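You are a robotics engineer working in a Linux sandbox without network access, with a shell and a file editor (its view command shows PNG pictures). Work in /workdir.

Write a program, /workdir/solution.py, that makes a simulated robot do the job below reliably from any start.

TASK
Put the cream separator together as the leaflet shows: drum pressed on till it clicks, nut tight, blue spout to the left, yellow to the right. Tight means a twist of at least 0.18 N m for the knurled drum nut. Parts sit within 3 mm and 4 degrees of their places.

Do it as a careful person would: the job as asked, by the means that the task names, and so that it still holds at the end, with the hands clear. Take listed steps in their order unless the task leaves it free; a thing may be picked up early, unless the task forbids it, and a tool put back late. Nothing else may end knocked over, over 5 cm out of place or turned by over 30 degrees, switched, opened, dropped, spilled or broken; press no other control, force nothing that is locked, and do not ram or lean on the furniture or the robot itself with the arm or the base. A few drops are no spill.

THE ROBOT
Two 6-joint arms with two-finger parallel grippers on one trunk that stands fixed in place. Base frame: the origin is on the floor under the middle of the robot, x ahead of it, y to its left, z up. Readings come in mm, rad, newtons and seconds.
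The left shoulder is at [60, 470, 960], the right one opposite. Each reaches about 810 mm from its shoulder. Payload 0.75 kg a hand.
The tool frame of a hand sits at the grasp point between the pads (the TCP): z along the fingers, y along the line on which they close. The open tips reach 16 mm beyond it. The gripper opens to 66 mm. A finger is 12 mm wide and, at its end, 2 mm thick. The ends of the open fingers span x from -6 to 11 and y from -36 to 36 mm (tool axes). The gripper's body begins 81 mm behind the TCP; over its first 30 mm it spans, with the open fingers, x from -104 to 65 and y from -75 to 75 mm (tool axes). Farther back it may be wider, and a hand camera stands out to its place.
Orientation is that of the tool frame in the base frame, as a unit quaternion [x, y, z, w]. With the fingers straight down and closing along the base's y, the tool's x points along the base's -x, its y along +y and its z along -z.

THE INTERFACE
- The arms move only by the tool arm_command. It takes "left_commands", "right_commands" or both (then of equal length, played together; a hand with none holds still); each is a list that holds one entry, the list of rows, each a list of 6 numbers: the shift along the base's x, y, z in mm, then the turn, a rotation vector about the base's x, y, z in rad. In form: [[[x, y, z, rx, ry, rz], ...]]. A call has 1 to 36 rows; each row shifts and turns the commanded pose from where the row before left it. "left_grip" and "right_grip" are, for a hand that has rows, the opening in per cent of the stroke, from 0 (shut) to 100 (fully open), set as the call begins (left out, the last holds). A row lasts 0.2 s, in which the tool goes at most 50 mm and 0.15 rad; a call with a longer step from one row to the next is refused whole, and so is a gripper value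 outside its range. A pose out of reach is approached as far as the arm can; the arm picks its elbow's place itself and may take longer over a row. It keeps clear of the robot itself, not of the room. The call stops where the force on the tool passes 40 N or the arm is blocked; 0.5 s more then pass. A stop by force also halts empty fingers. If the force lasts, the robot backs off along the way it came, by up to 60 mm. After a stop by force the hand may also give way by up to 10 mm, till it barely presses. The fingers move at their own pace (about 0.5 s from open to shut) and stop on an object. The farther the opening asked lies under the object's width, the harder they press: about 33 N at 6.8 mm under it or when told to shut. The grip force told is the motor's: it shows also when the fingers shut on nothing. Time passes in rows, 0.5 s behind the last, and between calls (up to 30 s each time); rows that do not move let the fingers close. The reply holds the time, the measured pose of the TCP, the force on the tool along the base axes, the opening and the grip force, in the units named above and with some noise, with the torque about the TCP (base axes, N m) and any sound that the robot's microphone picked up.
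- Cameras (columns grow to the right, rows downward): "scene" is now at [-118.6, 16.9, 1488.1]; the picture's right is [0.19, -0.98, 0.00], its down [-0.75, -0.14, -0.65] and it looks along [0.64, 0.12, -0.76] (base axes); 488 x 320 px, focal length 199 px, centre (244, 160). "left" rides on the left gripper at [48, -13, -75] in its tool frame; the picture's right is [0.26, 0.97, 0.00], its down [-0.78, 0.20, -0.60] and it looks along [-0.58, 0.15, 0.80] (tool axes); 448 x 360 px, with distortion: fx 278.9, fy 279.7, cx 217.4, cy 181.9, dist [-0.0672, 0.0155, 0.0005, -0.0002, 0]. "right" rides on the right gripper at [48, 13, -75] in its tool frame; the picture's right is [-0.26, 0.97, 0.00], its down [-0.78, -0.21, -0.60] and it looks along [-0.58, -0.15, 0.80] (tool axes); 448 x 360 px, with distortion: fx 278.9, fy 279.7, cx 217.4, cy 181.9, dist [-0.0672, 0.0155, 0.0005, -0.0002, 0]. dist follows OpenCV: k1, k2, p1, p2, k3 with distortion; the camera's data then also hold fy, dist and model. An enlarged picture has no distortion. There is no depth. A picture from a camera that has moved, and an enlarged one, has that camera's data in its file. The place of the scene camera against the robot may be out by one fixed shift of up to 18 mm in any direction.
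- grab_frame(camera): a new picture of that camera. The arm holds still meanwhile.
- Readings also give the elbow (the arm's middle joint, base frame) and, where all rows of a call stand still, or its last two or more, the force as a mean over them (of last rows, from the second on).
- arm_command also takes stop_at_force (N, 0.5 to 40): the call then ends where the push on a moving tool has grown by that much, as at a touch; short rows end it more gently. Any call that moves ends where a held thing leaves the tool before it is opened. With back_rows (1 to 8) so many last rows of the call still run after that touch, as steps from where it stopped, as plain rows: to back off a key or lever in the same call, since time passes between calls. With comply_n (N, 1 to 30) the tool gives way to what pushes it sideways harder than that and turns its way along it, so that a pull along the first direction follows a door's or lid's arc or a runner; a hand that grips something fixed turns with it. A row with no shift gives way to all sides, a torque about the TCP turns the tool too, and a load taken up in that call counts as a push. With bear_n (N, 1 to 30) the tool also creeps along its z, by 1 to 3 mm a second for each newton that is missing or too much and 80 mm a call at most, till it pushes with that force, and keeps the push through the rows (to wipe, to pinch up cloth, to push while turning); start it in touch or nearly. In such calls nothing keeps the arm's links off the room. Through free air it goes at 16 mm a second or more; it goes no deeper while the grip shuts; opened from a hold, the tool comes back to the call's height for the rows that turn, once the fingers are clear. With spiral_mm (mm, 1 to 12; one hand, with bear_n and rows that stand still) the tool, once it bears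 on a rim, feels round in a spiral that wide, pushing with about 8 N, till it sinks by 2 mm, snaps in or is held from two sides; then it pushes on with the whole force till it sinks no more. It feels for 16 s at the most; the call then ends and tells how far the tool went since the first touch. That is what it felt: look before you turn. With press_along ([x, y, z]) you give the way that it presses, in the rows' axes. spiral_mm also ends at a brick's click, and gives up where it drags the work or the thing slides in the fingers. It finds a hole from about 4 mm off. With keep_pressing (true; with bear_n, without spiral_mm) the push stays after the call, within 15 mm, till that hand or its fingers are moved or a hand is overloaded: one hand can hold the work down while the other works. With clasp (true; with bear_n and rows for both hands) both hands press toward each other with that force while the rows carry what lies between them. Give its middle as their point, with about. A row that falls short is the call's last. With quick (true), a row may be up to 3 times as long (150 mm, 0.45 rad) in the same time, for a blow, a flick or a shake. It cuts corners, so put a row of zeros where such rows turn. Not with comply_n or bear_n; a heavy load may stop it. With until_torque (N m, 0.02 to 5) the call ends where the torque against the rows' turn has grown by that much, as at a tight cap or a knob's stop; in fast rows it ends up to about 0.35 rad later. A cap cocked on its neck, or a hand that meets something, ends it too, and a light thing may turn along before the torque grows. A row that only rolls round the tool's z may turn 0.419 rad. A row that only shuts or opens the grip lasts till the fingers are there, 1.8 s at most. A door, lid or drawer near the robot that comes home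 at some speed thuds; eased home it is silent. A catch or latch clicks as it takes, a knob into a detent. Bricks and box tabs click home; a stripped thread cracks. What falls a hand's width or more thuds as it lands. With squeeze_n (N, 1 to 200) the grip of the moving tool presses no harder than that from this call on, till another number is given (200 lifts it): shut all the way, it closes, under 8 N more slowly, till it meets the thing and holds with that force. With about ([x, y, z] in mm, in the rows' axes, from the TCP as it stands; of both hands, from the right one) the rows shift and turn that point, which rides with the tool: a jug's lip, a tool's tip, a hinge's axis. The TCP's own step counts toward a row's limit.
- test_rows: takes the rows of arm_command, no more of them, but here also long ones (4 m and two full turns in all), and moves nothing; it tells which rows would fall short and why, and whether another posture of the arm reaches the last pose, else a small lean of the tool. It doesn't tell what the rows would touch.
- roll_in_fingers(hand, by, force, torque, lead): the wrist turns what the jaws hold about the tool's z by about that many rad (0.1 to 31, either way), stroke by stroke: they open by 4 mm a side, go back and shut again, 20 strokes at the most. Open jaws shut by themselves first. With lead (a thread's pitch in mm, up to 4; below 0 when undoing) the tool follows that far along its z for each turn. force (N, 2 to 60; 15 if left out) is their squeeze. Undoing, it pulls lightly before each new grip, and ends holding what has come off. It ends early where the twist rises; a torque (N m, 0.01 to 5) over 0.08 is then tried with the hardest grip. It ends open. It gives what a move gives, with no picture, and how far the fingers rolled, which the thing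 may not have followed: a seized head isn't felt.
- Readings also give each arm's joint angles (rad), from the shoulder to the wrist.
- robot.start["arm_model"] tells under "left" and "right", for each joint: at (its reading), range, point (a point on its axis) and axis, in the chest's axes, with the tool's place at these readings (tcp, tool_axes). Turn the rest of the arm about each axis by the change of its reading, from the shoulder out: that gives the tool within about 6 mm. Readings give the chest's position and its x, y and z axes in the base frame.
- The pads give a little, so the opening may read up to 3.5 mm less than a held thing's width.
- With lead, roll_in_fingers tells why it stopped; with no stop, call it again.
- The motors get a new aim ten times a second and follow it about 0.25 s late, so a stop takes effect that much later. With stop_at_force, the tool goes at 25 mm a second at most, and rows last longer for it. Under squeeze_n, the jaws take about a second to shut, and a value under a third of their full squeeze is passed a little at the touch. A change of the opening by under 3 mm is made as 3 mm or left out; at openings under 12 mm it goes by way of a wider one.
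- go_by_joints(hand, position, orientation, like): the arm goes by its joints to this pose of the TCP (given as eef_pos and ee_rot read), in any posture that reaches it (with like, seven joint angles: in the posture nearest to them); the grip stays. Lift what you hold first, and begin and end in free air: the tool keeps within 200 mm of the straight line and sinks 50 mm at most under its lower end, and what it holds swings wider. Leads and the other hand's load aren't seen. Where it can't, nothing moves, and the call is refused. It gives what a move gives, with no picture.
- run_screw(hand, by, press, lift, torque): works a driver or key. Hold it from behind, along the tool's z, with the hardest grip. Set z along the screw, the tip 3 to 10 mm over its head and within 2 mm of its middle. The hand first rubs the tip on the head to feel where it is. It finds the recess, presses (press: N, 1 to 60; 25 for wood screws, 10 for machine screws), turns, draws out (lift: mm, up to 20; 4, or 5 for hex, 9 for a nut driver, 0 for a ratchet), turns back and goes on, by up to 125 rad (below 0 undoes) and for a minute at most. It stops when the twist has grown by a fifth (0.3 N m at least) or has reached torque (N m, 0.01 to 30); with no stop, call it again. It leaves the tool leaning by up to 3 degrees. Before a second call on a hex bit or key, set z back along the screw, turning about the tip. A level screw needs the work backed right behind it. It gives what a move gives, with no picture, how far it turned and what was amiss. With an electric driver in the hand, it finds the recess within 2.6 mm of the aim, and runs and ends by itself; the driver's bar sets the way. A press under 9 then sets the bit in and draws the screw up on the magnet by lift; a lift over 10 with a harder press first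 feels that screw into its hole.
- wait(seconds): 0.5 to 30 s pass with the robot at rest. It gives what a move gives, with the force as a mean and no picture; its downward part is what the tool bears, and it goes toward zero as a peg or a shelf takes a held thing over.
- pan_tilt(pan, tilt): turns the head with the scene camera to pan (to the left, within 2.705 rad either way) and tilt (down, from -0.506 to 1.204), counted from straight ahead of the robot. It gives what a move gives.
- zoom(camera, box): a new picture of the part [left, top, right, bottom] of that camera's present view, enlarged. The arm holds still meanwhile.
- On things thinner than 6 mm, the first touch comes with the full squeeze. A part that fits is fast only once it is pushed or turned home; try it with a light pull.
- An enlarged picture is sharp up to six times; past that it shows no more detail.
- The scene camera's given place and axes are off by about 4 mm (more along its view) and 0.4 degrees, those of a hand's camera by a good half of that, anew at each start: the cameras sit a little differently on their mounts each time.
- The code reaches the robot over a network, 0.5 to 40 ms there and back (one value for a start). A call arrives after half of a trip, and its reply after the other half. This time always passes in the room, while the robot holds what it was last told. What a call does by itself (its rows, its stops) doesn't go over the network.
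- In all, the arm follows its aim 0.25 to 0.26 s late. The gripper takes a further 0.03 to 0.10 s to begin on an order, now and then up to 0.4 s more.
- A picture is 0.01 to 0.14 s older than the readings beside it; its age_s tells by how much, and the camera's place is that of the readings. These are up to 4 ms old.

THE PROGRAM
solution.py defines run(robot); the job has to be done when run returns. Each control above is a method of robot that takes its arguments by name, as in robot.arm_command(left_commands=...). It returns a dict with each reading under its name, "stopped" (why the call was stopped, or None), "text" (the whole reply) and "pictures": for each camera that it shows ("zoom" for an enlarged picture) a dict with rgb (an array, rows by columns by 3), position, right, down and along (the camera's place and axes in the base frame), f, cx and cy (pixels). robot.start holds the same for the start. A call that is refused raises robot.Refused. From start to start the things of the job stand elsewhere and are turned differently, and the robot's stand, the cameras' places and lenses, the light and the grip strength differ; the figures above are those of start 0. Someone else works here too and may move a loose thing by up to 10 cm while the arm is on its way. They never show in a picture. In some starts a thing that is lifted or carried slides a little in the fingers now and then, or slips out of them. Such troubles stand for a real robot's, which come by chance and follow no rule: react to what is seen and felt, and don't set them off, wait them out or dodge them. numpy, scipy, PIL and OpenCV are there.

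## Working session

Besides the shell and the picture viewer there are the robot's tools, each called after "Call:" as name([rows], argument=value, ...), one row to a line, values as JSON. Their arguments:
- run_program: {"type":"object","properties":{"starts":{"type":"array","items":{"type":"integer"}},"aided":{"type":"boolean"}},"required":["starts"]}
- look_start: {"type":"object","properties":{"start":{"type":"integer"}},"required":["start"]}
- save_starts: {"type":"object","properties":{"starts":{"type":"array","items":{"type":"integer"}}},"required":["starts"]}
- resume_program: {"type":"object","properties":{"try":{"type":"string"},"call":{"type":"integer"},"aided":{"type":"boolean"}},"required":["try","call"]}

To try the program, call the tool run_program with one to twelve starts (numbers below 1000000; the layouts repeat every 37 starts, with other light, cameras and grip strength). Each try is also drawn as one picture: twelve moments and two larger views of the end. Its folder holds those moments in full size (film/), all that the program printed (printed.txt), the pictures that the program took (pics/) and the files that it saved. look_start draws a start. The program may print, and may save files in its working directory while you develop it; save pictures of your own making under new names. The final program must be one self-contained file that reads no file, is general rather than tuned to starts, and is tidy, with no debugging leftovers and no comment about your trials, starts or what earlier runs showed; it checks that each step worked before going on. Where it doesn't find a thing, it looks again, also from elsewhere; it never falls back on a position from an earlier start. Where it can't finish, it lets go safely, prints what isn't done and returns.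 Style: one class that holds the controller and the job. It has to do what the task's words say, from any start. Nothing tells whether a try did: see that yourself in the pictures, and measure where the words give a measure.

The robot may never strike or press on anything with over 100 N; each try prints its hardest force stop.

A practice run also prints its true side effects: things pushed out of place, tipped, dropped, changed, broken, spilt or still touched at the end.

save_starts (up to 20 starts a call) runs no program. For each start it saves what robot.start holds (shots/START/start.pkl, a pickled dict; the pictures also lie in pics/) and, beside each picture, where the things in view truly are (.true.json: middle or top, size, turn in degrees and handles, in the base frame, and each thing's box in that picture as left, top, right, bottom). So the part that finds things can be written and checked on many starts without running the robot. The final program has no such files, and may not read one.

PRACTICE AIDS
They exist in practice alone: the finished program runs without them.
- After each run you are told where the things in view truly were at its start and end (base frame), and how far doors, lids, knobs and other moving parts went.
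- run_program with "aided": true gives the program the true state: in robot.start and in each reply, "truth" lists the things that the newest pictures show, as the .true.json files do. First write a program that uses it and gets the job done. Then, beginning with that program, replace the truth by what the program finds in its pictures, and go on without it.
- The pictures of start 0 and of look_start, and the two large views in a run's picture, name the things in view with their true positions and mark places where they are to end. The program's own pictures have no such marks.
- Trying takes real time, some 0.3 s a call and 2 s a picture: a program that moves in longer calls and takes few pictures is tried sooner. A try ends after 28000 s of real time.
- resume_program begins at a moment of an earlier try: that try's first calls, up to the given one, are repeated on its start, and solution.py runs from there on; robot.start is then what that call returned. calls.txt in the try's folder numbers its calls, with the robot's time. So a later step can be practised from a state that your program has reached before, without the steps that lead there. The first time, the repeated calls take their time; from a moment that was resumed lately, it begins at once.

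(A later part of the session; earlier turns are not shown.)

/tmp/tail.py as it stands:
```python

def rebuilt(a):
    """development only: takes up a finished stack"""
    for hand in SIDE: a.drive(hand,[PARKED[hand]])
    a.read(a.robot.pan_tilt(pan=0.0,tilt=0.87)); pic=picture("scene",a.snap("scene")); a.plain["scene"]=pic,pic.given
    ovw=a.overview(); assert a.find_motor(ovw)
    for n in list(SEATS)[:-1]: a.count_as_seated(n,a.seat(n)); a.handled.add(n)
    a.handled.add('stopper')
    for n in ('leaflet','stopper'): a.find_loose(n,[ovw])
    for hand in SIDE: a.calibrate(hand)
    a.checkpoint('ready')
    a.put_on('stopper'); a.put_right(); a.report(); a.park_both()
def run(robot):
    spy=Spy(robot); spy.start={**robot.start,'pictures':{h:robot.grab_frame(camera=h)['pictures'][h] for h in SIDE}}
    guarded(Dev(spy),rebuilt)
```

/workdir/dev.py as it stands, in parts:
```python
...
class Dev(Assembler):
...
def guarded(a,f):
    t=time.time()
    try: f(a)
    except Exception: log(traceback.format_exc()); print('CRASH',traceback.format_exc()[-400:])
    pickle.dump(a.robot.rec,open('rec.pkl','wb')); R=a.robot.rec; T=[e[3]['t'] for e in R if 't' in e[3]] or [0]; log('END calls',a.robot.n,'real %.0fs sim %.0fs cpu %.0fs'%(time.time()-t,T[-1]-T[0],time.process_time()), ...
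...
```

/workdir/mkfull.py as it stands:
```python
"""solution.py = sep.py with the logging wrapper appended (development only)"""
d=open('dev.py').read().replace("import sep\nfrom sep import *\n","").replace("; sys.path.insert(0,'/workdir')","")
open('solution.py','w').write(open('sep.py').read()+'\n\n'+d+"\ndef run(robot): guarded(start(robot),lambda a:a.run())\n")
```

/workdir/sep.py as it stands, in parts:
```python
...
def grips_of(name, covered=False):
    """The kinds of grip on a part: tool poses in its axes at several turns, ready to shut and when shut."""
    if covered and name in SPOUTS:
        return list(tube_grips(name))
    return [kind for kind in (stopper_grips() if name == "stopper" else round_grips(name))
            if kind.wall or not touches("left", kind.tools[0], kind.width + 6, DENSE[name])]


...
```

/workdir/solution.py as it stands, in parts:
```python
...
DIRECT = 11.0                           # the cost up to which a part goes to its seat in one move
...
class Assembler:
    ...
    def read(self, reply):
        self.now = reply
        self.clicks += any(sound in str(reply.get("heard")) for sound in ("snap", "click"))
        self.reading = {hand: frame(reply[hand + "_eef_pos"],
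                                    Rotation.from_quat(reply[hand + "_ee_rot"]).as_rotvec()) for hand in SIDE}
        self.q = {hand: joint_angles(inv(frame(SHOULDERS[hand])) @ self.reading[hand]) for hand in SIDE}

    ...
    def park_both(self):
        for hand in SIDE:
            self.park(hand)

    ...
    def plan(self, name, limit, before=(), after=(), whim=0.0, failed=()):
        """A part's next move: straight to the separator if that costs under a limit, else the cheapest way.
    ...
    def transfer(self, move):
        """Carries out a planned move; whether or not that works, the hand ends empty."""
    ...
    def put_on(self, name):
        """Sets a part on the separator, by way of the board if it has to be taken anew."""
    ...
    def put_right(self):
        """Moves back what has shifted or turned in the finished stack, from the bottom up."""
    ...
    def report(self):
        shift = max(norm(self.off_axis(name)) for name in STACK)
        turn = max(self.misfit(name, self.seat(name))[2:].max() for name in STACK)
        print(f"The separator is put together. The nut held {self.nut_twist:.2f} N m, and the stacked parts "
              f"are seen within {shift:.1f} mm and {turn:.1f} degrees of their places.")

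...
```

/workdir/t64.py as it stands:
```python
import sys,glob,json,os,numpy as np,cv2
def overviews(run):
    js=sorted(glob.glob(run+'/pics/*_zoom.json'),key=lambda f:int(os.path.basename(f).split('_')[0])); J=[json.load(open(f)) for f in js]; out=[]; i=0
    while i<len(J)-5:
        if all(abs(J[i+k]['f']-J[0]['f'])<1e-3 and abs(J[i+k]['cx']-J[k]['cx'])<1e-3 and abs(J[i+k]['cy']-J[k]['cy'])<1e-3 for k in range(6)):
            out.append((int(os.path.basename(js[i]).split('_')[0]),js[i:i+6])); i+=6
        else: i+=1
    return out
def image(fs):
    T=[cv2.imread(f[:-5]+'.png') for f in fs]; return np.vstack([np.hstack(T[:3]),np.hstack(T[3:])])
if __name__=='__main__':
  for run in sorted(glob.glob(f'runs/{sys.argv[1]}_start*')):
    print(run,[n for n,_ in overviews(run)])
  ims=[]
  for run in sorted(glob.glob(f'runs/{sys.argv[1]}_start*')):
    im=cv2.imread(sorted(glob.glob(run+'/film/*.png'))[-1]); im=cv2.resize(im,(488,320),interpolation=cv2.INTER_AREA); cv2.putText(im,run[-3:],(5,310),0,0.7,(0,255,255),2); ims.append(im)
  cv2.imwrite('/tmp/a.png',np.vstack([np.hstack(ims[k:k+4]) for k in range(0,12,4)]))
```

```bash
cd /workdir && cp old/solution_051.py solution.py; tail -n +18 runs/055_start319/log.txt | cut -c1-190 | head -130
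```

```text
  22 drive r 3 miss [-0.7 -0.3 0.1|-0.2 0.1 0.1] F [-3 -7 -1] w66.1 
 0023 match motor q0.87 R:mot87/100 (0.0 0.0 0.0 tilt -0.0 -0.0) err[ 0.  -0.   0.2] tt0
  24 drive r 3 miss [0.8 0.3 1.3|-0.1 -0.2 0.2] F [ 4 -1  3] w66.1 
CHECKPOINT ready call 25
PLAN stopper left w17 tilt 30->30 final False cost 24.3 3.5s
CHECKPOINT sto31 call 32
  33 grip l 34 -> 33.9 f0.1
  34 drive l 3 miss [-0.6 -0.2 0.1|0.0 -0.0 -0.1] F [-3  3  1] w33.9 
 0035 match stopper q0.65/0.83 L:sto65/111,sto83/106 (21.4 167.8 10.3 tilt -67.3 -22.6 yaw -67.4) err[ 0.3 -0.2 -0.9] tt93
  36 drive l 4 miss [-0.1 0.2 0.2|-0.1 0.2 0.1] F [-4  3  3] w33.9 
 0037 match stopper q0.58/0.79 L:sto58/64,sto79/112 (21.5 167.8 10.4 tilt -67.2 -22.7 yaw -67.3) err[ 0.5 -0.3 -1. ] tt93
  38 drive l 3 miss [-0.6 -0.2 -0.1|0.4 0.0 -0.0] F [-4  3  3] w33.9 
 0039 match stopper q0.58/0.68 L:sto58/41,sto68/116 (21.4 167.9 10.3 tilt -67.1 -22.8 yaw -67.2) err[ 0.4 -0.2 -1. ] tt93
  41 grip l 0 -> 16.8 f32.9
  42 drive l 2 miss [-0.1 0.1 -2.3|-0.1 0.2 0.4] F [ 3 -2 -4] w16.8 
 0043 match stopper q0.57/0.70 L:sto57/45,sto70/18 (23.1 168.5 21.8 tilt -66.8 -23.0 yaw -67.0) err[ 0.2 -0.9 -0.7] tt92
  44 drive l 17 miss [-0.0 0.2 1.0|-0.4 -0.5 0.1] F [ 0 -1  2] w16.8 
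  45 drive r 11 miss [0.4 -1.3 -0.1|-0.2 0.1 -0.3] F [-2 -4  2] w66.1 
 0048 match stopper q0.60/0.66 S:sto67/62 L:sto46/48,sto69/18 R:sto62/110,sto60/12 (-192.0 302.8 24.5 tilt 59.9 -30.0 yaw 60.0) err[-0.9  0.8  0.4] tt92
  49 drive l 3 miss [-3.4 2.9 -0.0|0.2 -0.0 0.1] F [-6  5  9] w16.8 {'push': 4, 'learn': False}
 0052 match stopper q0.59/0.59 S:sto62/62 L:sto53/45,sto64/17 R:sto60/108,sto50/10 (-194.3 303.4 12.2 tilt 60.0 -29.8 yaw 60.2) err[-1.2  0.5 -0. ] tt93
  54 grip l 34 -> 33.9 f0.1
  55 drive l 6 miss [-0.4 0.8 -2.0|-0.3 0.0 -0.1] F [ 0  1 -2] w33.9 
 0058 match stopper q0.66/0.76 S:sto69/73 L:sto64/104,sto81/102 R:sto66/121,sto68/70 (-194.2 303.2 11.3 tilt 60.1 -29.8 yaw 60.2) err[-1.   1.3 -0.4] tt93
TRANSFER stopper True 
TRUE stopper [-148.   276.   -43.1] yaw 60.0 tilt 93 foot [-4. 21.] motor [516.0, -27.0, 820.0] -90.0
PLAN stopper left w44 tilt 23->70 final True cost 4.2 0.4s
CHECKPOINT sto64 call 65
  66 drive r 11 miss [0.1 0.2 0.7|0.0 -0.1 0.4] F [2 1 2] w66.1 
  67 grip l 64 -> 63.7 f0.1
  68 drive l 9 miss [0.3 -0.5 1.4|0.5 -0.1 0.1] F [0 0 2] w63.7 
 0069 match stopper q0.97/0.71 L:sto97/27,sto71/56 (-194.2 303.1 11.4 tilt 59.8 -30.0 yaw 60.0) err[-1.1  1.1 -0.3] tt93
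  70 drive l 4 miss [-0.4 -0.8 0.8|0.4 -0.2 0.0] F [0 0 2] w63.7 
 0071 match stopper q0.97/0.67 L:sto97/27,sto67/58 (-194.3 303.2 11.3 tilt 59.8 -30.0 yaw 59.9) err[-1.3  1.1 -0.3] tt93
  72 drive l 3 miss [0.7 -0.1 1.2|0.2 -0.1 -0.1] F [ 1 -2  3] w63.7 
 0073 match stopper q0.98/0.74 L:sto98/27,sto74/73 (-194.0 303.1 11.2 tilt 59.8 -30.0 yaw 59.9) err[-0.9  1.1 -0.3] tt93
  75 grip l 0 -> 42.7 f32.8
  76 drive l 2 miss [-0.5 1.0 -2.0|0.3 0.2 -0.1] F [ 1  0 -2] w42.7 
 0077 match stopper q0.97/0.83 L:sto97/27,sto83/53 (-195.3 305.5 23.7 tilt 59.5 -30.2 yaw 59.7) err[-1.4  1.2 -0.5] tt93
  78 drive l 32 miss [0.1 1.0 -0.1|-1.1 0.4 -0.5] F [-5 10 -2] w42.7 
  79 drive r 3 miss [-1.1 -1.2 0.5|-0.1 -0.1 -0.4] F [-8 -4 -4] w66.1 
 0082 match bowl q0.73 S:bow77/47 L:bow61/62 R:bow75/275 (-1.3 0.1 200.4 tilt 0.2 -0.0) err[-0.1 -0.9  0.4] tt0
  83 drive l 1 miss [0.5 -0.0 2.3|-1.0 0.2 -0.1] F [-3  5 -1] w42.7 
  84 drive l 1 miss [0.9 -1.0 -3.6|0.0 0.1 -0.0] F [ 3 -3  2] w42.7 
  85 drive l 1 miss [0.5 -0.3 -2.3|0.0 0.1 -0.0] F [  5 -10   1] w42.7 
 0090 match stopper q0.64/0.76 S: L:bow50,sto92/27,sto82/51 R:sto61/110,sto70/38 S: R:sto56/48,sto70/15 (-1.0 -0.4 229.3 tilt 0.1 -0.0 yaw 89.6) err[ 1.1  1.6 -0.6] tt0
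  91 drive l 3 miss [-0.4 1.2 11.9|-0.3 -1.3 -0.2] F [-1  0 11] w42.7 {'push': 4, 'learn': False}
 0096 match stopper q0.71/0.76 S: L:sto92/27,sto88/51 R:sto68/101,sto72/40 S: R:sto65/43,sto45/15 (0.1 -0.1 220.4 tilt -1.0 0.4 yaw 90.0) err[ 1.2  1.3 -0.5] tt1
  97 drive l 2 miss [-0.5 1.2 4.8|0.0 -0.8 0.2] F [-4  6 11] w42.7 {'push': 12, 'learn': False}
 0102 match stopper q0.70/0.78 S: L:sto90/27,sto89/56 R:sto67/98,sto74/42 S: R:sto64/40,sto43/13 (0.6 -0.0 213.2 tilt -0.7 -0.0 yaw 90.3) err[0.9 0.9 0.3] tt1
  103 drive l 1 miss [-0.0 1.3 -0.4|0.3 -0.2 0.2] F [ 0 -3 15] w42.7 {'push': 18, 'learn': False}
 0108 match stopper q0.79/0.80 S: L:sto91/27,sto87/55 R:sto78/74,sto78/42 S: R:sto72/31,sto54/12 (0.3 -0.2 207.8 tilt -0.1 -0.2 yaw 90.2) err[ 1.2  0.6 -0.1] tt1
  109 drive l 1 miss [0.2 1.6 -0.6|0.1 -0.1 0.3] F [ 2 -4 20] w42.7 {'push': 24, 'learn': False}
 0114 match stopper q0.77/0.81 S: L:sto92/27,sto89/56 R:sto73/74,sto78/42 S: R:sto73/31,sto56/12 (0.3 -0.1 207.7 tilt -0.1 -0.2 yaw 90.3) err[ 1.3  0.7 -0.2] tt1
 114 PRESS True
  115 drive l 1 miss [0.2 0.4 0.3|-0.1 -0.1 -0.0] F [ 4 -7  0] w42.7 {'learn': False}
  117 grip l 64 -> 63.7 f0.0
  118 drive l 6 miss [0.1 -1.0 -1.2|-0.2 -0.1 0.1] F [  4 -10   0] w63.7 
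 0123 match stopper q0.79/0.57 S: L:sto98/24,sto76/46 R:sto77/79,sto55/88 S: R:sto71/34,sto33/28 (0.5 -1.5 208.2 tilt -0.3 0.1 yaw 89.3) err[0.3 0.6 0.3] tt0
TRANSFER stopper True [0.73 0.03 0.3  0.  ]
TRUE stopper [  0.   -2.  207.9] yaw 90.0 tilt 0 foot [208. 312.] motor [516.0, -27.0, 820.0] -90.0
CHECKPOINT right call 124
  125 grip l 66 -> 63.7 f0.1
  126 drive l 19 miss [1.0 0.7 2.1|0.5 -0.4 0.5] F [-1  0  2] w63.7 
  127 drive r 3 miss [-0.6 1.3 1.5|0.1 -0.4 0.1] F [1 1 2] w66.1 
 0133 match blue spout q0.84/0.75 S:blu87/107,blu77/56 L:blu78/107,blu69/86 R:blu81/84 S:blu92/59,blu68/26 L:blu87/73,blu86/63 R:blu85/47 (-0.2 -0.4 112.1 tilt 0.4 0.2 yaw 180.0) err[-0.1 -0
 0136 match yellow spout q0.79/0.80 S:yel79/61,yel89/48 L:yel73/101 R:yel81/63,yel78/88 S:yel90/32,yel94/22 L:yel79/66 R:yel85/38,yel71/52 (0.7 -0.5 138.1 tilt 0.0 -0.1 yaw 0.2) err[-0.2 -0.
 0139 match chamber q0.69 S:cha71/75 L:cha69/146 R:cha67/170 S:cha79/43 L:cha66/97 R:cha69/115 (0.7 -1.4 163.7 tilt -0.0 0.1) err[ 0.7 -0.3 -0.3] tt0
 0142 match bowl q0.81 S:bow76/380 L:bow74/45 R:bow87/65 S:bow86/320 L:bow84/36 R:bow77/54 (-0.0 -1.8 200.4 tilt 0.1 0.1) err[0.  0.3 0.4] tt0
 0145 match stopper q0.87/0.75 S:sto91/56,sto74/44 L: R: S:sto79/28,sto78/20 L: R: (-0.2 -2.4 208.2 tilt 0.2 0.2 yaw 89.6) err[-0.  -0.2  0.3] tt0
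INSPECT ['stopper']
EST blu[-0.2 -0.4]-180.0 yel[ 0.6 -0.5]0.2 cha[ 0.7 -1.4] flo[0.1 0.4] bow[-0.  -1.8] sto[-0.2 -2.4]89.6
TRU blu[0. 0.]180/886 yel[1. 0.]0/912 cha[ 0. -1.]-108/943 bow[ 0. -2.]-143/1000 sto[ 0. -2.]90/1018 motor [516.0, -27.0] -90.0
PLAN stopper right w12 tilt 60->60 final True cost 2.3 0.4s
CHECKPOINT sto145 call 146
  147 drive l 3 miss [-0.2 -0.1 0.7|0.2 -0.2 0.2] F [3 1 2] w63.7 
  148 grip r 36 -> 36.0 f0.0
  149 drive r 14 miss [1.4 -0.9 -1.9|-0.1 0.0 -0.1] F [10  4  2] w36.0 
 0150 match stopper q0.86/0.64 R:sto86/25,sto64/76 (0.4 -2.4 208.1 tilt -0.2 0.3 yaw 89.7) err[ 0.2 -0.1  0.2] tt0
  151 drive r 4 miss [-0.0 -0.7 -0.2|0.0 -0.0 -0.2] F [-7 -5 -2] w36.0 
 0152 match stopper q0.91/0.50 R:sto91/26,sto50/70 (0.5 -2.0 208.0 tilt -0.3 0.2 yaw 89.7) err[0.2 0.2 0.1] tt0
 0152b match stopper q0.96/0.55 R:sto96/27,sto55/68 (0.3 -3.3 207.6 tilt -0.1 2.1 yaw 90.2) err[ 0.3  0.6 -0.4] tt0
  153 drive r 3 miss [-0.9 -0.0 0.4|-0.1 0.1 -0.1] F [-9 -6 -2] w36.0 
 0154 match stopper q0.95/0.51 R:sto95/27,sto51/82 (0.2 -3.2 207.6 tilt -0.1 1.9 yaw 90.3) err[ 0.1  0.5 -0.4] tt0
  155 drive r 1 miss [-0.6 0.5 0.3|-0.1 0.0 0.0] F [-5 -3  0] w36.0 
  156 drive r 1 miss [-0.6 0.5 0.4|-0.1 -0.1 -0.0] F [3 1 1] w36.0 
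  157 drive r 1 miss [-0.5 0.7 0.4|0.1 -0.1 0.0] F [-8 -4 -2] w36.0 
  158 grip l 66 -> 63.7 f0.1
  159 drive l 3 miss [-0.4 -0.6 1.8|0.3 0.1 0.2] F [-6  4 -3] w63.7 
  161 grip r 0 -> 10.8 f32.7
 0166 match stopper q0.85/0.62 S:sto89/54,sto75/18 L:cha42,sto84/27,sto70/34 R:sto92/25,sto59/26 S:sto81/28 L:sto69/15,sto28/12 (-0.4 -2.2 208.3 tilt -0.9 0.1 yaw 90.1) err[-0.2 -0.1  0.4] t
  167 drive r 1 miss [0.2 -0.1 0.0|0.1 0.0 -0.0] F [-10  -6  -1] w10.8 {'learn': False}
  168 drive r 1 miss [0.5 -0.5 0.0|0.1 0.0 -0.0] F [ 2  0 13] w10.8 {'push': 12, 'learn': False}
 0173 match stopper q0.85/0.60 S:sto90/54,sto81/16 L:sto86/29,sto65/31 R:sto85/24,sto58/26 S:sto80/28 L:sto71/14,sto27/12 (0.0 -1.5 208.2 tilt 0.1 -0.1 yaw 89.9) err[0.1 0.4 0.3] tt1
 173 PRESS True
  174 drive r 1 miss [0.9 -0.1 -0.2|0.2 0.2 -0.3] F [10  6  2] w10.8 {'learn': False}
  175 drive r 1 miss [0.4 -0.4 0.2|0.2 0.1 -0.0] F [-9 -7  0] w10.8 
  177 grip r 36 -> 36.0 f0.0
  178 drive r 6 miss [0.7 0.6 -1.4|-0.0 -0.1 0.1] F [10  6  3] w36.0 
 0183 match stopper q0.80/0.71 S:sto86/56,sto78/44 L:sto73/30,sto67/82 R:sto87/21,sto73/76 S:sto79/28,sto83/20 L:sto66/15,sto60/28 (0.5 -1.4 208.4 tilt -0.6 0.0 yaw 90.6) err[-0.  -0.4  0.5]
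TRANSFER stopper True [1.07 0.24 0.57 0.  ]
TRUE stopper [  0.   -1.  207.9] yaw 90.0 tilt 0 foot [208. 312.] motor [516.0, -27.0, 820.0] -90.0
  184 grip l 66 -> 63.7 f0.1
  185 drive l 3 miss [-0.0 0.3 0.4|0.4 -0.0 -0.1] F [-1  1  1] w63.7 
  186 grip r 66 -> 65.8 f0.0
  187 drive r 14 miss [1.9 -2.1 1.4|-0.1 -0.3 -0.4] F [2 1 3] w65.8 
 0193 match blue spout q0.84/0.79 S:blu88/106,blu77/56 L:blu79/93,blu76/86 R:blu78/93 S:blu93/58,blu68/26 L:blu89/62,blu88/63 R:blu80/55 (-0.2 -0.4 112.1 tilt 0.4 0.3 yaw 180.0) err[-0.1 -0.
 0196 match yellow spout q0.80/0.81 S:yel80/66,yel88/48 L:yel72/108 R:yel83/59,yel77/87 S:yel91/34,yel94/22 L:yel81/71 R:yel81/37,yel75/52 (0.6 -0.4 138.1 tilt 0.0 -0.1 yaw 0.3) err[-0.2 -0.
 0199 match chamber q0.73 S:cha84/67 L:cha74/144 R:cha73/172 S:cha80/40 L:cha63/97 R:cha69/116 (0.6 -1.3 163.7 tilt -0.1 0.1) err[ 0.6 -0.2 -0.3] tt0
 0202 match bowl q0.81 S:bow77/379 L:bow77/45 R:bow85/72 S:bow85/320 L:bow83/36 R:bow80/58 (-0.2 -1.1 200.3 tilt 0.0 0.1) err[-0.2  0.   0.3] tt0
 0205 match stopper q0.84/0.79 S:sto86/60,sto73/44 L: R:yel35 S:sto79/31,sto91/20 L: R: (0.3 -1.5 208.4 tilt -0.3 0.0 yaw 90.3) err[ 0.  -0.5  0.5] tt0
INSPECT []
EST blu[-0.2 -0.5]180.0 yel[ 0.6 -0.4]0.3 cha[ 0.7 -1.3] flo[-0.   0.5] bow[-0.2 -1.1] sto[ 0.3 -1.5]90.3
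TRU blu[0. 0.]180/886 yel[1. 0.]0/912 cha[ 0. -1.]-108/943 bow[ 0. -1.]-143/1000 sto[ 0. -1.]90/1018 motor [516.0, -27.0] -90.0
  206 drive l 3 miss [0.4 0.4 -0.4|0.0 0.0 -0.0] F [2 0 2] w63.7 
  207 drive r 3 miss [-0.0 1.2 -0.5|-0.1 0.3 0.4] F [3 1 2] w65.8 
END calls 207 real 237s sim 194s cpu 34s {'wait': (5, 5), 'zoom': (95, 29), 'pan_tilt': (1, 0), 'arm_command': (72, 156), 'grab_frame': (34, 13)}
```

```bash
cd /workdir && python - <<'EOF'
s=open('/tmp/tail.py').read().replace("    a.put_on('stopper'); a.put_right(); a.report(); a.park_both()","""    a.transfer(a.plan('stopper',DIRECT))
    a.fail=True; a.transfer(a.plan('stopper',DIRECT)); a.only=11.4
    a.transfer(a.plan('stopper',DIRECT)); a.only=None; a.park_both()""").replace("guarded(Dev(spy)","guarded(Forced(spy)")
s+='''
class Forced(Dev):
    only=None; fail=False
    def terminal(s,name,pose,cost,terrain,picking=False):
        r=super().terminal(name,pose,cost,terrain,picking)
        if picking and s.only: r.costs[:,[k.width!=s.only for k in r.kinds]]=np.inf
        return r
    def close_in(s,*a):
        r=super().close_in(*a) and not s.fail; s.fail=False; return r
'''
open('/tmp/tail2.py','w').write(s)
EOF
python mkfull.py && cat /tmp/tail2.py >> solution.py
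```

```text
(no output)
```

Call:
resume_program(try="052_start319", call=936, aided=true)

```text
start 319: the program ran to its end; ended at 1201 s after 98 calls; force stops 0; side effects: none; picture: runs/056_start319/film.png
truly, at the start (base frame, mm): dividing cone middle [350.0, -62.0, 775.0], turned -90.0 degrees; drum cover middle [367.0, -173.0, 780.0], turned -57.0 degrees; skim milk spout middle [555.0, -265.0, 774.0], turned 0.0 degrees; cream spout middle [354.0, -341.0, 774.0], turned -6.0 degrees; float chamber middle [370.0, 147.0, 779.0], turned -90.0 degrees; milk float middle [345.0, 319.0, 769.0], turned -141.0 degrees; separator bowl middle [551.0, 262.0, 800.0], turned -173.0 degrees; milk stopper middle [647.0, 113.0, 802.0], turned 44.0 degrees; separator drum middle [350.0, 25.0, 792.0], turned -90.0 degrees; knurled drum nut middle [451.0, -141.0, 764.0], turned 7.0 degrees; separator motor middle [515.0, -25.0, 820.0], turned -90.0 degrees; dairy board middle [465.0, -25.0, 764.0], turned -90.0 degrees
truly, at the end (base frame, mm): skim milk spout middle [516.0, 13.0, 886.0], turned 180.0 degrees; cream spout middle [516.0, -60.0, 912.0], turned 0.0 degrees; float chamber middle [516.0, -27.0, 943.0], turned -108.0 degrees; separator bowl middle [515.0, -26.0, 1000.0], turned -143.0 degrees; milk stopper middle [348.0, -106.0, 767.0], turned 0.0 degrees; scrap tray middle [435.0, 645.0, 764.0], turned -90.0 degrees; brass thumb nut middle [340.0, 780.0, 758.0], turned -90.0 degrees
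```

```bash
cd /workdir && cp old/solution_051.py solution.py; grep -A200 "TRANSFER" runs/056_start319/log.txt | cut -c1-190 | head -70; diff sep.py old/solution_051.py | grep -c '^[<>]'; awk 'length>120' sep.py | wc -l
```

```text
TRANSFER stopper True 
TRUE stopper [-148.   306.   -43.1] yaw 61.0 tilt 93 foot [-4. 21.] motor [516.0, -27.0, 820.0] -90.0
PLAN stopper left w44 tilt 22->70 final True cost 4.2 0.3s
CHECKPOINT sto53 call 54
  55 drive r 11 miss [0.7 -0.0 -0.6|0.2 -0.0 0.1] F [3 0 2] w66.1 
  56 grip l 64 -> 63.7 f0.1
  57 drive l 3 miss [0.7 0.2 1.0|0.6 -0.2 0.0] F [-6  4  0] w63.7 
 0058 match stopper q0.99/0.64 L:sto99/27,sto64/56 (-194.0 332.6 10.6 tilt 60.2 -29.7 yaw 60.3) err[-0.8  0.8 -0.6] tt93
  59 drive l 4 miss [0.3 0.4 1.2|0.4 -0.0 -0.3] F [ 1 -1  2] w63.7 
 0060 match stopper q0.99/0.71 L:sto99/27,sto71/58 (-193.8 332.4 10.6 tilt 60.3 -29.6 yaw 60.4) err[-0.6  0.7 -0.6] tt93
  61 drive l 3 miss [0.5 -0.3 0.7|0.1 -0.2 -0.0] F [ 2 -1  2] w63.7 
 0062 match stopper q0.99/0.70 L:sto99/27,sto70/73 (-193.9 332.3 10.6 tilt 60.4 -29.5 yaw 60.5) err[-0.6  0.7 -0.6] tt93
  63 drive l 6 miss [-0.3 0.8 -1.6|0.5 0.3 -0.1] F [-1  0 -3] w63.7 
 63 APPROACH False
TRANSFER stopper False [383.84 197.63  92.43   0.  ]
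TRUE stopper [-148.   306.   -43.1] yaw 61.0 tilt 93 foot [-4. 21.] motor [516.0, -27.0, 820.0] -90.0
PLAN stopper left w11 tilt 19->19 final False cost 23.1 2.1s
CHECKPOINT sto63 call 64
  65 grip l 26 -> 25.9 f0.1
  66 drive l 3 miss [0.0 0.0 -0.1|-0.2 0.2 0.3] F [ 3 -2 -2] w25.9 
 0067 match stopper q0.58/0.80 L:sto58/113,sto80/19 (-193.8 332.2 10.6 tilt 60.5 -29.4 yaw 60.6) err[-0.5  0.6 -0.6] tt93
  68 drive l 4 miss [-0.7 0.1 -0.4|-0.2 0.1 0.1] F [-2  1  3] w25.9 
 0069 match stopper q0.59 L:sto59/107,sto73/12 (-193.9 332.1 10.6 tilt 60.6 -29.3 yaw 60.7) err[-0.5  0.5 -0.5] tt93
  70 drive l 2 miss [0.4 -0.4 -0.2|-0.2 -0.1 -0.0] F [-2  2  2] w25.9 
 0071 match stopper q0.58 L:sto58/102,sto68/9 (-193.9 331.9 10.8 tilt 60.7 -29.2 yaw 60.8) err[-0.5  0.5 -0.5] tt93
  73 grip l 0 -> 10.8 f32.9
  74 drive l 2 miss [-0.6 -0.4 -1.0|-0.2 0.2 -0.0] F [ 0  0 -4] w10.8 
 0075 match stopper q0.79 L:sto79/19 (-192.1 329.8 20.1 tilt 60.1 -29.9 yaw 60.1) err[ 3.  -1.1 -0. ] tt93
  76 drive l 16 miss [-0.3 0.3 1.9|-0.2 -0.5 0.1] F [-4  8  1] w10.8 
  77 drive r 3 miss [1.6 0.1 1.5|0.1 -0.3 -0.2] F [-3 -1  0] w66.1 
 0080 match stopper q0.61/0.84 S:sto57/18,sto89/23 L:sto69/16 R:boa11,sto60/99,sto83/94 (-165.7 -29.2 26.9 tilt 1.7 -84.1 yaw 1.6) err[ 1.8  0.  -3.2] tt98
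  81 drive l 1 miss [0.3 0.1 -1.9|0.4 -0.4 0.2] F [  3 -10  -2] w10.8 
 0084 match stopper q0.63/0.82 S:sto75/23,sto90/25 L:sto74/15 R:boa14,sto58/99,sto80/94 (-164.7 -29.2 25.8 tilt -0.0 -85.3 yaw -0.1) err[ 1.3 -0.1 -2.4] tt96
  85 drive l 2 miss [-0.5 1.2 -1.6|0.4 0.2 0.2] F [ 0 -2  3] w10.8 {'push': 4, 'learn': False}
 0088 match stopper q0.55/0.86 S:sto77/23,sto87/27 L:sto63/19 R:boa8,sto48/99,sto86/92 (-166.4 -28.4 10.8 tilt -0.2 -86.3 yaw -0.2) err[ 1.4 -0.4 -2.6] tt95
 0088b match stopper q0.53/0.86 S:sto78/23,sto87/27 L:sto59/21 R:boa8,sto46/99,sto86/92 (-166.4 -28.4 11.1 tilt -0.3 -86.1 yaw -0.3) err[ 1.3 -0.4 -2.4] tt95
  90 grip l 26 -> 25.9 f0.2
  91 drive l 6 miss [0.1 -0.5 -0.8|0.1 -0.1 0.0] F [ 3 -8 -2] w25.9 
 0094 match stopper q0.58/0.81 S:sto87/31,sto83/37 L:sto54/123,sto73/22 R:boa13,sto56/119,sto82/92 (-166.3 -27.2 9.0 tilt -0.3 -87.2 yaw -0.3) err[ 1.3 -0.3 -2.5] tt93
TRANSFER stopper True 
TRUE stopper [-168.   -79.   -43.1] yaw 0.0 tilt 93 foot [-4. 21.] motor [516.0, -27.0, 820.0] -90.0
  95 drive l 16 miss [0.1 -0.5 1.4|-0.2 0.2 -0.3] F [4 0 2] w25.9 
  96 drive r 3 miss [-1.7 1.0 -5.0|0.1 0.9 0.4] F [ 1  0 -2] w66.1 
END calls 96 real 133s sim 139s cpu 25s {'zoom': (36, 11), 'arm_command': (46, 89), 'grab_frame': (9, 3), 'pan_tilt': (1, 1), 'wait': (4, 5)}
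41
0
```

```bash
cd /workdir && cp sep.py solution.py && cp -r src old/src_057 && cp sep.py old/solution_057.py && python -c "import solution; print(len(solution.grips_of('stopper',False)))" && grep -n "open(\|pickle\|truth" solution.py | head; wc -l solution.py
```

```text
1934
2081 solution.py
```

Call:
run_program(starts=[324,325,326,327,328,329,330,331,332,333,334,335], aided=false)

```text
start 324: the program ran to its end; ended at 1482 s after 1365 calls; force stops 0; side effects: none; picture: runs/057_start324/film.png
truly, at the start (base frame, mm): dividing cone middle [338.0, -110.0, 773.0], turned -69.0 degrees; drum cover middle [358.0, -202.0, 780.0], turned 74.0 degrees; skim milk spout middle [605.0, -315.0, 774.0], turned 0.0 degrees; cream spout middle [440.0, -362.0, 774.0], turned -180.0 degrees; float chamber middle [388.0, 95.0, 779.0], turned -1.0 degrees; milk float middle [366.0, 269.0, 769.0], turned -23.0 degrees; separator bowl middle [580.0, 223.0, 800.0], turned -90.0 degrees; milk stopper middle [578.0, 61.0, 810.0], turned -135.0 degrees; separator drum middle [400.0, -25.0, 792.0], turned -90.0 degrees; knurled drum nut middle [490.0, -227.0, 764.0], turned -24.0 degrees; separator motor middle [565.0, -75.0, 820.0], turned -90.0 degrees; dairy board middle [515.0, -75.0, 764.0], turned -90.0 degrees
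truly, at the end (base frame, mm): skim milk spout middle [566.0, -38.0, 886.0], turned 180.0 degrees; cream spout middle [566.0, -111.0, 912.0], turned 0.0 degrees; float chamber middle [565.0, -78.0, 943.0], turned -13.0 degrees; separator bowl middle [565.0, -78.0, 1000.0], turned -30.0 degrees; milk stopper middle [565.0, -78.0, 1018.0], turned -90.0 degrees; scrap tray middle [485.0, 595.0, 764.0], turned -90.0 degrees; brass thumb nut middle [390.0, 730.0, 758.0], turned -90.0 degrees
The separator is put together. The nut held 0.34 N m, and the stacked parts are seen within 1.4 mm and 0.7 degrees of their places.

start 325: the program ran to its end; ended at 1027 s after 916 calls; force stops 0; side effects: none; picture: runs/057_start325/film.png
truly, at the start (base frame, mm): dividing cone middle [300.0, -112.0, 775.0], turned -90.0 degrees; drum cover middle [300.0, -198.0, 780.0], turned -90.0 degrees; skim milk spout middle [505.0, -315.0, 774.0], turned 0.0 degrees; cream spout middle [340.0, -362.0, 774.0], turned 180.0 degrees; float chamber middle [320.0, 97.0, 779.0], turned -90.0 degrees; milk float middle [313.0, 307.0, 769.0], turned -76.0 degrees; separator bowl middle [480.0, 223.0, 800.0], turned -90.0 degrees; milk stopper middle [575.0, 98.0, 810.0], turned 16.0 degrees; separator drum middle [300.0, -25.0, 792.0], turned -90.0 degrees; knurled drum nut middle [364.0, -218.0, 764.0], turned -177.0 degrees; separator motor middle [465.0, -75.0, 820.0], turned -90.0 degrees; dairy board middle [415.0, -75.0, 764.0], turned -90.0 degrees
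truly, at the end (base frame, mm): skim milk spout middle [465.0, -36.0, 886.0], turned -180.0 degrees; cream spout middle [466.0, -109.0, 912.0], turned 0.0 degrees; float chamber middle [466.0, -76.0, 943.0], turned -99.0 degrees; separator bowl middle [465.0, -77.0, 1000.0], turned -29.0 degrees; milk stopper middle [464.0, -77.0, 1018.0], turned 90.0 degrees; scrap tray middle [385.0, 595.0, 764.0], turned -90.0 degrees; brass thumb nut middle [290.0, 730.0, 758.0], turned -90.0 degrees
The separator is put together. The nut held 0.29 N m, and the stacked parts are seen within 1.5 mm and 0.5 degrees of their places.

start 326: the program ran to its end; ended at 1193 s after 1111 calls; force stops 0; side effects: none; picture: runs/057_start326/film.png
truly, at the start (base frame, mm): dividing cone middle [350.0, -162.0, 775.0], turned -90.0 degrees; drum cover middle [350.0, -248.0, 780.0], turned -90.0 degrees; skim milk spout middle [555.0, -365.0, 774.0], turned 0.0 degrees; cream spout middle [363.0, -397.0, 774.0], turned 17.0 degrees; float chamber middle [370.0, 47.0, 779.0], turned -90.0 degrees; milk float middle [413.0, 244.0, 769.0], turned 54.0 degrees; separator bowl middle [614.0, 162.0, 800.0], turned -177.0 degrees; milk stopper middle [641.0, 13.0, 802.0], turned 16.0 degrees; separator drum middle [288.0, -75.0, 791.0], turned -55.0 degrees; knurled drum nut middle [440.0, -250.0, 764.0], turned -90.0 degrees; separator motor middle [515.0, -125.0, 820.0], turned -90.0 degrees; dairy board middle [465.0, -125.0, 764.0], turned -90.0 degrees
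truly, at the end (base frame, mm): skim milk spout middle [517.0, -85.0, 886.0], turned 180.0 degrees; cream spout middle [515.0, -159.0, 912.0], turned -2.0 degrees; float chamber middle [515.0, -126.0, 943.0], turned -105.0 degrees; separator bowl middle [516.0, -125.0, 1000.0], turned 130.0 degrees; milk stopper middle [516.0, -125.0, 1018.0], turned 90.0 degrees; brass thumb nut middle [340.0, 680.0, 758.0], turned -90.0 degrees; scrap tray middle [435.0, 545.0, 764.0], turned -90.0 degrees; roller guard middle [340.0, 768.0, 754.0], turned -90.0 degrees
The separator is put together. The nut held 0.28 N m, and the stacked parts are seen within 1.5 mm and 2.4 degrees of their places.

start 327: the program ran to its end; ended at 1176 s after 1057 calls; force stops 0; side effects: none; picture: runs/057_start327/film.png
truly, at the start (base frame, mm): dividing cone middle [302.0, -73.0, 775.0], turned 95.0 degrees; drum cover middle [306.0, -155.0, 780.0], turned 146.0 degrees; skim milk spout middle [555.0, -265.0, 774.0], turned 0.0 degrees; cream spout middle [373.0, -337.0, 774.0], turned -140.0 degrees; float chamber middle [385.0, 149.0, 779.0], turned 10.0 degrees; milk float middle [289.0, 313.0, 767.0], turned -79.0 degrees; separator bowl middle [601.0, 294.0, 800.0], turned -103.0 degrees; milk stopper middle [643.0, -84.0, 802.0], turned 25.0 degrees; separator drum middle [337.0, 32.0, 792.0], turned 167.0 degrees; knurled drum nut middle [452.0, -174.0, 764.0], turned -137.0 degrees; separator motor middle [515.0, -25.0, 820.0], turned -90.0 degrees; dairy board middle [465.0, -25.0, 764.0], turned -90.0 degrees
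truly, at the end (base frame, mm): skim milk spout middle [516.0, 14.0, 886.0], turned 179.0 degrees; cream spout middle [515.0, -60.0, 912.0], turned 0.0 degrees; float chamber middle [516.0, -27.0, 943.0], turned -2.0 degrees; separator bowl middle [516.0, -27.0, 1000.0], turned 179.0 degrees; milk stopper middle [515.0, -27.0, 1018.0], turned 89.0 degrees; scrap tray middle [435.0, 645.0, 764.0], turned -90.0 degrees; brass thumb nut middle [340.0, 780.0, 758.0], turned -90.0 degrees
The separator is put together. The nut held 0.36 N m, and the stacked parts are seen within 1.1 mm and 1.8 degrees of their places.

start 328: the program ran to its end; ended at 1105 s after 983 calls; force stops 0; side effects: none; picture: runs/057_start328/film.png
truly, at the start (base frame, mm): dividing cone middle [350.0, -12.0, 775.0], turned -90.0 degrees; drum cover middle [313.0, -104.0, 780.0], turned -111.0 degrees; skim milk spout middle [555.0, -215.0, 774.0], turned 0.0 degrees; cream spout middle [373.0, -291.0, 774.0], turned -96.0 degrees; float chamber middle [370.0, 197.0, 779.0], turned -90.0 degrees; milk float middle [335.0, 390.0, 769.0], turned -23.0 degrees; separator bowl middle [629.0, 291.0, 800.0], turned -94.0 degrees; milk stopper middle [606.0, 151.0, 810.0], turned 13.0 degrees; separator drum middle [350.0, 75.0, 792.0], turned -90.0 degrees; knurled drum nut middle [417.0, -127.0, 764.0], turned 100.0 degrees; separator motor middle [515.0, 25.0, 820.0], turned -90.0 degrees; dairy board middle [465.0, 25.0, 764.0], turned -90.0 degrees
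truly, at the end (base frame, mm): skim milk spout middle [516.0, 67.0, 886.0], turned 180.0 degrees; cream spout middle [517.0, -7.0, 912.0], turned 1.0 degrees; float chamber middle [516.0, 26.0, 943.0], turned -159.0 degrees; separator bowl middle [515.0, 25.0, 1000.0], turned -103.0 degrees; milk stopper middle [515.0, 25.0, 1018.0], turned 90.0 degrees; scrap tray middle [435.0, 695.0, 764.0], turned -90.0 degrees
The separator is put together. The nut held 0.57 N m, and the stacked parts are seen within 1.3 mm and 0.7 degrees of their places.

start 329: the program ran to its end; ended at 1253 s after 1175 calls; force stops 0; side effects: none; picture: runs/057_start329/film.png
truly, at the start (base frame, mm): dividing cone middle [344.0, -100.0, 774.0], turned 112.0 degrees; drum cover middle [468.0, -207.0, 780.0], turned -31.0 degrees; skim milk spout middle [605.0, -315.0, 774.0], turned 0.0 degrees; cream spout middle [440.0, -362.0, 774.0], turned -180.0 degrees; float chamber middle [374.0, 153.0, 779.0], turned 15.0 degrees; milk float middle [422.0, 288.0, 769.0], turned -79.0 degrees; separator bowl middle [580.0, 223.0, 800.0], turned -90.0 degrees; milk stopper middle [689.0, 53.0, 802.0], turned 56.0 degrees; separator drum middle [363.0, -13.0, 792.0], turned -143.0 degrees; knurled drum nut middle [549.0, -183.0, 764.0], turned -72.0 degrees; separator motor middle [565.0, -75.0, 820.0], turned -90.0 degrees; dairy board middle [515.0, -75.0, 764.0], turned -90.0 degrees
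truly, at the end (base frame, mm): skim milk spout middle [564.0, -36.0, 886.0], turned 180.0 degrees; cream spout middle [564.0, -108.0, 912.0], turned 0.0 degrees; float chamber middle [565.0, -75.0, 943.0], turned 4.0 degrees; separator bowl middle [565.0, -75.0, 1000.0], turned -113.0 degrees; milk stopper middle [565.0, -75.0, 1018.0], turned 89.0 degrees; scrap tray middle [485.0, 595.0, 764.0], turned -90.0 degrees; brass thumb nut middle [390.0, 730.0, 758.0], turned -90.0 degrees
The separator is put together. The nut held 0.27 N m, and the stacked parts are seen within 1.6 mm and 1.4 degrees of their places.

start 330: the program ran to its end; ended at 1115 s after 992 calls; force stops 0; side effects: none; picture: runs/057_start330/film.png
truly, at the start (base frame, mm): dividing cone middle [311.0, -157.0, 775.0], turned 96.0 degrees; drum cover middle [302.0, -236.0, 780.0], turned 167.0 degrees; skim milk spout middle [555.0, -315.0, 774.0], turned 0.0 degrees; cream spout middle [364.0, -406.0, 774.0], turned 32.0 degrees; float chamber middle [321.0, 147.0, 779.0], turned -28.0 degrees; milk float middle [288.0, 281.0, 766.0], turned -140.0 degrees; separator bowl middle [551.0, 160.0, 800.0], turned -97.0 degrees; milk stopper middle [642.0, -44.0, 802.0], turned 153.0 degrees; separator drum middle [350.0, -25.0, 792.0], turned -90.0 degrees; knurled drum nut middle [378.0, -256.0, 764.0], turned 48.0 degrees; separator motor middle [515.0, -75.0, 820.0], turned -90.0 degrees; dairy board middle [465.0, -75.0, 764.0], turned -90.0 degrees
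truly, at the end (base frame, mm): skim milk spout middle [516.0, -36.0, 886.0], turned 180.0 degrees; cream spout middle [516.0, -108.0, 912.0], turned 0.0 degrees; float chamber middle [515.0, -76.0, 943.0], turned -80.0 degrees; separator bowl middle [515.0, -77.0, 1000.0], turned 173.0 degrees; milk stopper middle [515.0, -77.0, 1018.0], turned -90.0 degrees; scrap tray middle [435.0, 595.0, 764.0], turned -90.0 degrees; brass thumb nut middle [340.0, 730.0, 758.0], turned -90.0 degrees
The separator is put together. The nut held 0.38 N m, and the stacked parts are seen within 1.7 mm and 0.3 degrees of their places.

start 331: the program ran to its end; ended at 1359 s after 1294 calls; force stops 0; side effects: none; picture: runs/057_start331/film.png
truly, at the start (base frame, mm): dividing cone middle [350.0, -112.0, 775.0], turned -90.0 degrees; drum cover middle [290.0, -196.0, 778.0], turned 13.0 degrees; skim milk spout middle [555.0, -315.0, 774.0], turned 0.0 degrees; cream spout middle [363.0, -378.0, 774.0], turned -30.0 degrees; float chamber middle [370.0, 97.0, 779.0], turned -90.0 degrees; milk float middle [339.0, 279.0, 769.0], turned -131.0 degrees; separator bowl middle [530.0, 223.0, 800.0], turned -90.0 degrees; milk stopper middle [637.0, -83.0, 802.0], turned -89.0 degrees; separator drum middle [350.0, -25.0, 792.0], turned -90.0 degrees; knurled drum nut middle [387.0, -222.0, 764.0], turned 169.0 degrees; separator motor middle [515.0, -75.0, 820.0], turned -90.0 degrees; dairy board middle [465.0, -75.0, 764.0], turned -90.0 degrees
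truly, at the end (base frame, mm): skim milk spout middle [514.0, -36.0, 886.0], turned 179.0 degrees; cream spout middle [514.0, -110.0, 912.0], turned 0.0 degrees; float chamber middle [515.0, -78.0, 943.0], turned -108.0 degrees; separator bowl middle [515.0, -77.0, 1000.0], turned 81.0 degrees; milk stopper middle [514.0, -77.0, 1018.0], turned -91.0 degrees; scrap tray middle [435.0, 595.0, 764.0], turned -90.0 degrees; brass thumb nut middle [340.0, 730.0, 758.0], turned -90.0 degrees
The separator is put together. The nut held 0.29 N m, and the stacked parts are seen within 2.3 mm and 0.5 degrees of their places.

start 332: the program ran to its end; ended at 1112 s after 1052 calls; force stops 0; side effects: none; picture: runs/057_start332/film.png
truly, at the start (base frame, mm): dividing cone middle [323.0, -52.0, 775.0], turned -106.0 degrees; drum cover middle [293.0, -155.0, 779.0], turned 12.0 degrees; skim milk spout middle [555.0, -265.0, 774.0], turned 0.0 degrees; cream spout middle [390.0, -312.0, 774.0], turned -180.0 degrees; float chamber middle [370.0, 147.0, 779.0], turned -90.0 degrees; milk float middle [372.0, 370.0, 769.0], turned 84.0 degrees; separator bowl middle [530.0, 273.0, 800.0], turned -90.0 degrees; milk stopper middle [645.0, 140.0, 802.0], turned 133.0 degrees; separator drum middle [350.0, 25.0, 792.0], turned -90.0 degrees; knurled drum nut middle [427.0, -183.0, 764.0], turned -54.0 degrees; separator motor middle [515.0, -25.0, 820.0], turned -90.0 degrees; dairy board middle [465.0, -25.0, 764.0], turned -90.0 degrees
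truly, at the end (base frame, mm): skim milk spout middle [516.0, 13.0, 886.0], turned 180.0 degrees; cream spout middle [515.0, -60.0, 912.0], turned 0.0 degrees; float chamber middle [516.0, -26.0, 943.0], turned -111.0 degrees; separator bowl middle [516.0, -26.0, 1000.0], turned -172.0 degrees; milk stopper middle [516.0, -25.0, 1018.0], turned 89.0 degrees; scrap tray middle [435.0, 645.0, 764.0], turned -90.0 degrees; brass thumb nut middle [340.0, 780.0, 758.0], turned -90.0 degrees
The separator is put together. The nut held 0.52 N m, and the stacked parts are seen within 1.9 mm and 0.8 degrees of their places.

start 333: the program ran to its end; ended at 1100 s after 1015 calls; force stops 0; side effects: none; picture: runs/057_start333/film.png
truly, at the start (base frame, mm): dividing cone middle [400.0, -12.0, 775.0], turned -90.0 degrees; drum cover middle [411.0, -130.0, 780.0], turned 51.0 degrees; skim milk spout middle [605.0, -215.0, 774.0], turned 0.0 degrees; cream spout middle [401.0, -286.0, 774.0], turned 107.0 degrees; float chamber middle [420.0, 197.0, 779.0], turned -90.0 degrees; milk float middle [408.0, 403.0, 769.0], turned 18.0 degrees; separator bowl middle [580.0, 323.0, 800.0], turned -90.0 degrees; milk stopper middle [695.0, 107.0, 802.0], turned -122.0 degrees; separator drum middle [400.0, 75.0, 792.0], turned -90.0 degrees; knurled drum nut middle [490.0, -100.0, 764.0], turned -90.0 degrees; separator motor middle [565.0, 25.0, 820.0], turned -90.0 degrees; dairy board middle [515.0, 25.0, 764.0], turned -90.0 degrees
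truly, at the end (base frame, mm): skim milk spout middle [565.0, 67.0, 886.0], turned -180.0 degrees; cream spout middle [566.0, -7.0, 912.0], turned 1.0 degrees; float chamber middle [566.0, 27.0, 943.0], turned 161.0 degrees; separator bowl middle [566.0, 26.0, 1000.0], turned -59.0 degrees; milk stopper middle [566.0, 26.0, 1018.0], turned -90.0 degrees; scrap tray middle [485.0, 695.0, 764.0], turned -90.0 degrees
The separator is put together. The nut held 0.49 N m, and the stacked parts are seen within 2.0 mm and 0.7 degrees of their places.

start 334: the program ran to its end; ended at 1155 s after 1072 calls; force stops 0; side effects: none; picture: runs/057_start334/film.png
truly, at the start (base frame, mm): dividing cone middle [350.0, -162.0, 775.0], turned -90.0 degrees; drum cover middle [371.0, -281.0, 780.0], turned -5.0 degrees; skim milk spout middle [555.0, -365.0, 774.0], turned 0.0 degrees; cream spout middle [351.0, -446.0, 774.0], turned -38.0 degrees; float chamber middle [370.0, 47.0, 779.0], turned -90.0 degrees; milk float middle [348.0, 199.0, 769.0], turned -57.0 degrees; separator bowl middle [627.0, 154.0, 800.0], turned 161.0 degrees; milk stopper middle [502.0, -28.0, 774.0], turned 36.0 degrees; separator drum middle [350.0, -75.0, 792.0], turned -90.0 degrees; knurled drum nut middle [440.0, -250.0, 764.0], turned -90.0 degrees; separator motor middle [515.0, -125.0, 820.0], turned -90.0 degrees; dairy board middle [465.0, -125.0, 764.0], turned -90.0 degrees
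truly, at the end (base frame, mm): skim milk spout middle [514.0, -85.0, 886.0], turned -180.0 degrees; cream spout middle [513.0, -159.0, 912.0], turned 0.0 degrees; float chamber middle [514.0, -125.0, 943.0], turned -126.0 degrees; separator bowl middle [515.0, -125.0, 1000.0], turned 178.0 degrees; milk stopper middle [515.0, -124.0, 1018.0], turned 90.0 degrees; scrap tray middle [435.0, 545.0, 764.0], turned -90.0 degrees; brass thumb nut middle [340.0, 680.0, 758.0], turned -90.0 degrees; roller guard middle [340.0, 768.0, 754.0], turned -90.0 degrees
The separator is put together. The nut held 0.39 N m, and the stacked parts are seen within 1.6 mm and 0.6 degrees of their places.

start 335: the program ran to its end; ended at 1118 s after 996 calls; force stops 0; side effects: none; picture: runs/057_start335/film.png
truly, at the start (base frame, mm): dividing cone middle [304.0, -49.0, 775.0], turned 101.0 degrees; drum cover middle [340.0, -185.0, 780.0], turned -123.0 degrees; skim milk spout middle [555.0, -265.0, 774.0], turned 0.0 degrees; cream spout middle [358.0, -332.0, 774.0], turned -67.0 degrees; float chamber middle [355.0, 171.0, 779.0], turned 45.0 degrees; milk float middle [365.0, 304.0, 769.0], turned -177.0 degrees; separator bowl middle [601.0, 286.0, 800.0], turned -44.0 degrees; milk stopper middle [628.0, -70.0, 810.0], turned -53.0 degrees; separator drum middle [350.0, 25.0, 792.0], turned -90.0 degrees; knurled drum nut middle [425.0, -150.0, 764.0], turned 119.0 degrees; separator motor middle [515.0, -25.0, 820.0], turned -90.0 degrees; dairy board middle [465.0, -25.0, 764.0], turned -90.0 degrees
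truly, at the end (base frame, mm): skim milk spout middle [515.0, 13.0, 886.0], turned 180.0 degrees; cream spout middle [516.0, -61.0, 912.0], turned 0.0 degrees; float chamber middle [515.0, -27.0, 943.0], turned 15.0 degrees; separator bowl middle [516.0, -28.0, 1000.0], turned -24.0 degrees; milk stopper middle [515.0, -28.0, 1018.0], turned -90.0 degrees; scrap tray middle [435.0, 645.0, 764.0], turned -90.0 degrees; brass thumb nut middle [340.0, 780.0, 758.0], turned -90.0 degrees
The separator is put together. The nut held 0.28 N m, and the stacked parts are seen within 1.1 mm and 0.4 degrees of their places.
```

```bash
cd /workdir && cmp solution.py old/solution_057.py && cmp solution.py runs/057_start335/solution.py && echo "file unchanged" && timeout 200 python t63.py 057 324,565,-75 325,465,-75 326,515,-125 327,515,-25 328,515,25 329,565,-75 330,515,-75 331,515,-75 332,515,-25 333,565,25 334,515,-125 335,515,-25 | tr '\n' ';' && timeout 100 python t64.py 057
```

```text
file unchanged
324 17;325 12;326 15;327 17;328 11;329 16;330 16;331 14;332 11;333 12;334 15;335 14;runs/057_start324 [6, 31, 73, 127, 171, 208, 260, 316, 365, 771, 777, 826, 833, 839, 849, 856, 889, 942, 998, 1055, 1089, 1147, 1155, 1187, 1243, 1275, 1343]
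runs/057_start325 [6, 30, 37, 100, 154, 207, 256, 567, 574, 580, 629, 677, 733, 785, 819, 879]
runs/057_start326 [6, 30, 36, 93, 146, 198, 247, 610, 617, 623, 674, 725, 780, 833, 868, 902, 955, 1002, 1047, 1081]
runs/057_start327 [6, 31, 37, 103, 161, 218, 272, 596, 603, 609, 642, 693, 743, 801, 831, 843, 850, 893, 925, 982, 1020]
runs/057_start328 [6, 31, 37, 94, 146, 206, 256, 632, 639, 645, 675, 738, 800, 848, 894, 957]
runs/057_start329 [6, 31, 68, 131, 183, 233, 286, 670, 677, 683, 717, 770, 834, 887, 939, 969, 976, 1023, 1061, 1103, 1140]
runs/057_start330 [6, 31, 69, 118, 169, 193, 201, 223, 230, 277, 326, 621, 628, 634, 680, 733, 786, 795, 826, 879, 949]
runs/057_start331 [6, 30, 79, 129, 185, 238, 286, 623, 630, 636, 693, 745, 794, 842, 878, 901, 908, 974, 1009]
runs/057_start332 [6, 31, 37, 101, 156, 209, 258, 596, 603, 609, 639, 686, 734, 790, 836, 906]
runs/057_start333 [6, 31, 74, 129, 187, 247, 307, 624, 631, 637, 671, 727, 785, 842, 895, 940, 976]
runs/057_start334 [6, 30, 78, 133, 186, 240, 289, 631, 638, 644, 695, 745, 794, 861, 895, 952, 988, 1037]
runs/057_start335 [6, 31, 69, 123, 178, 234, 281, 616, 623, 629, 664, 710, 767, 819, 827, 888, 937]
```

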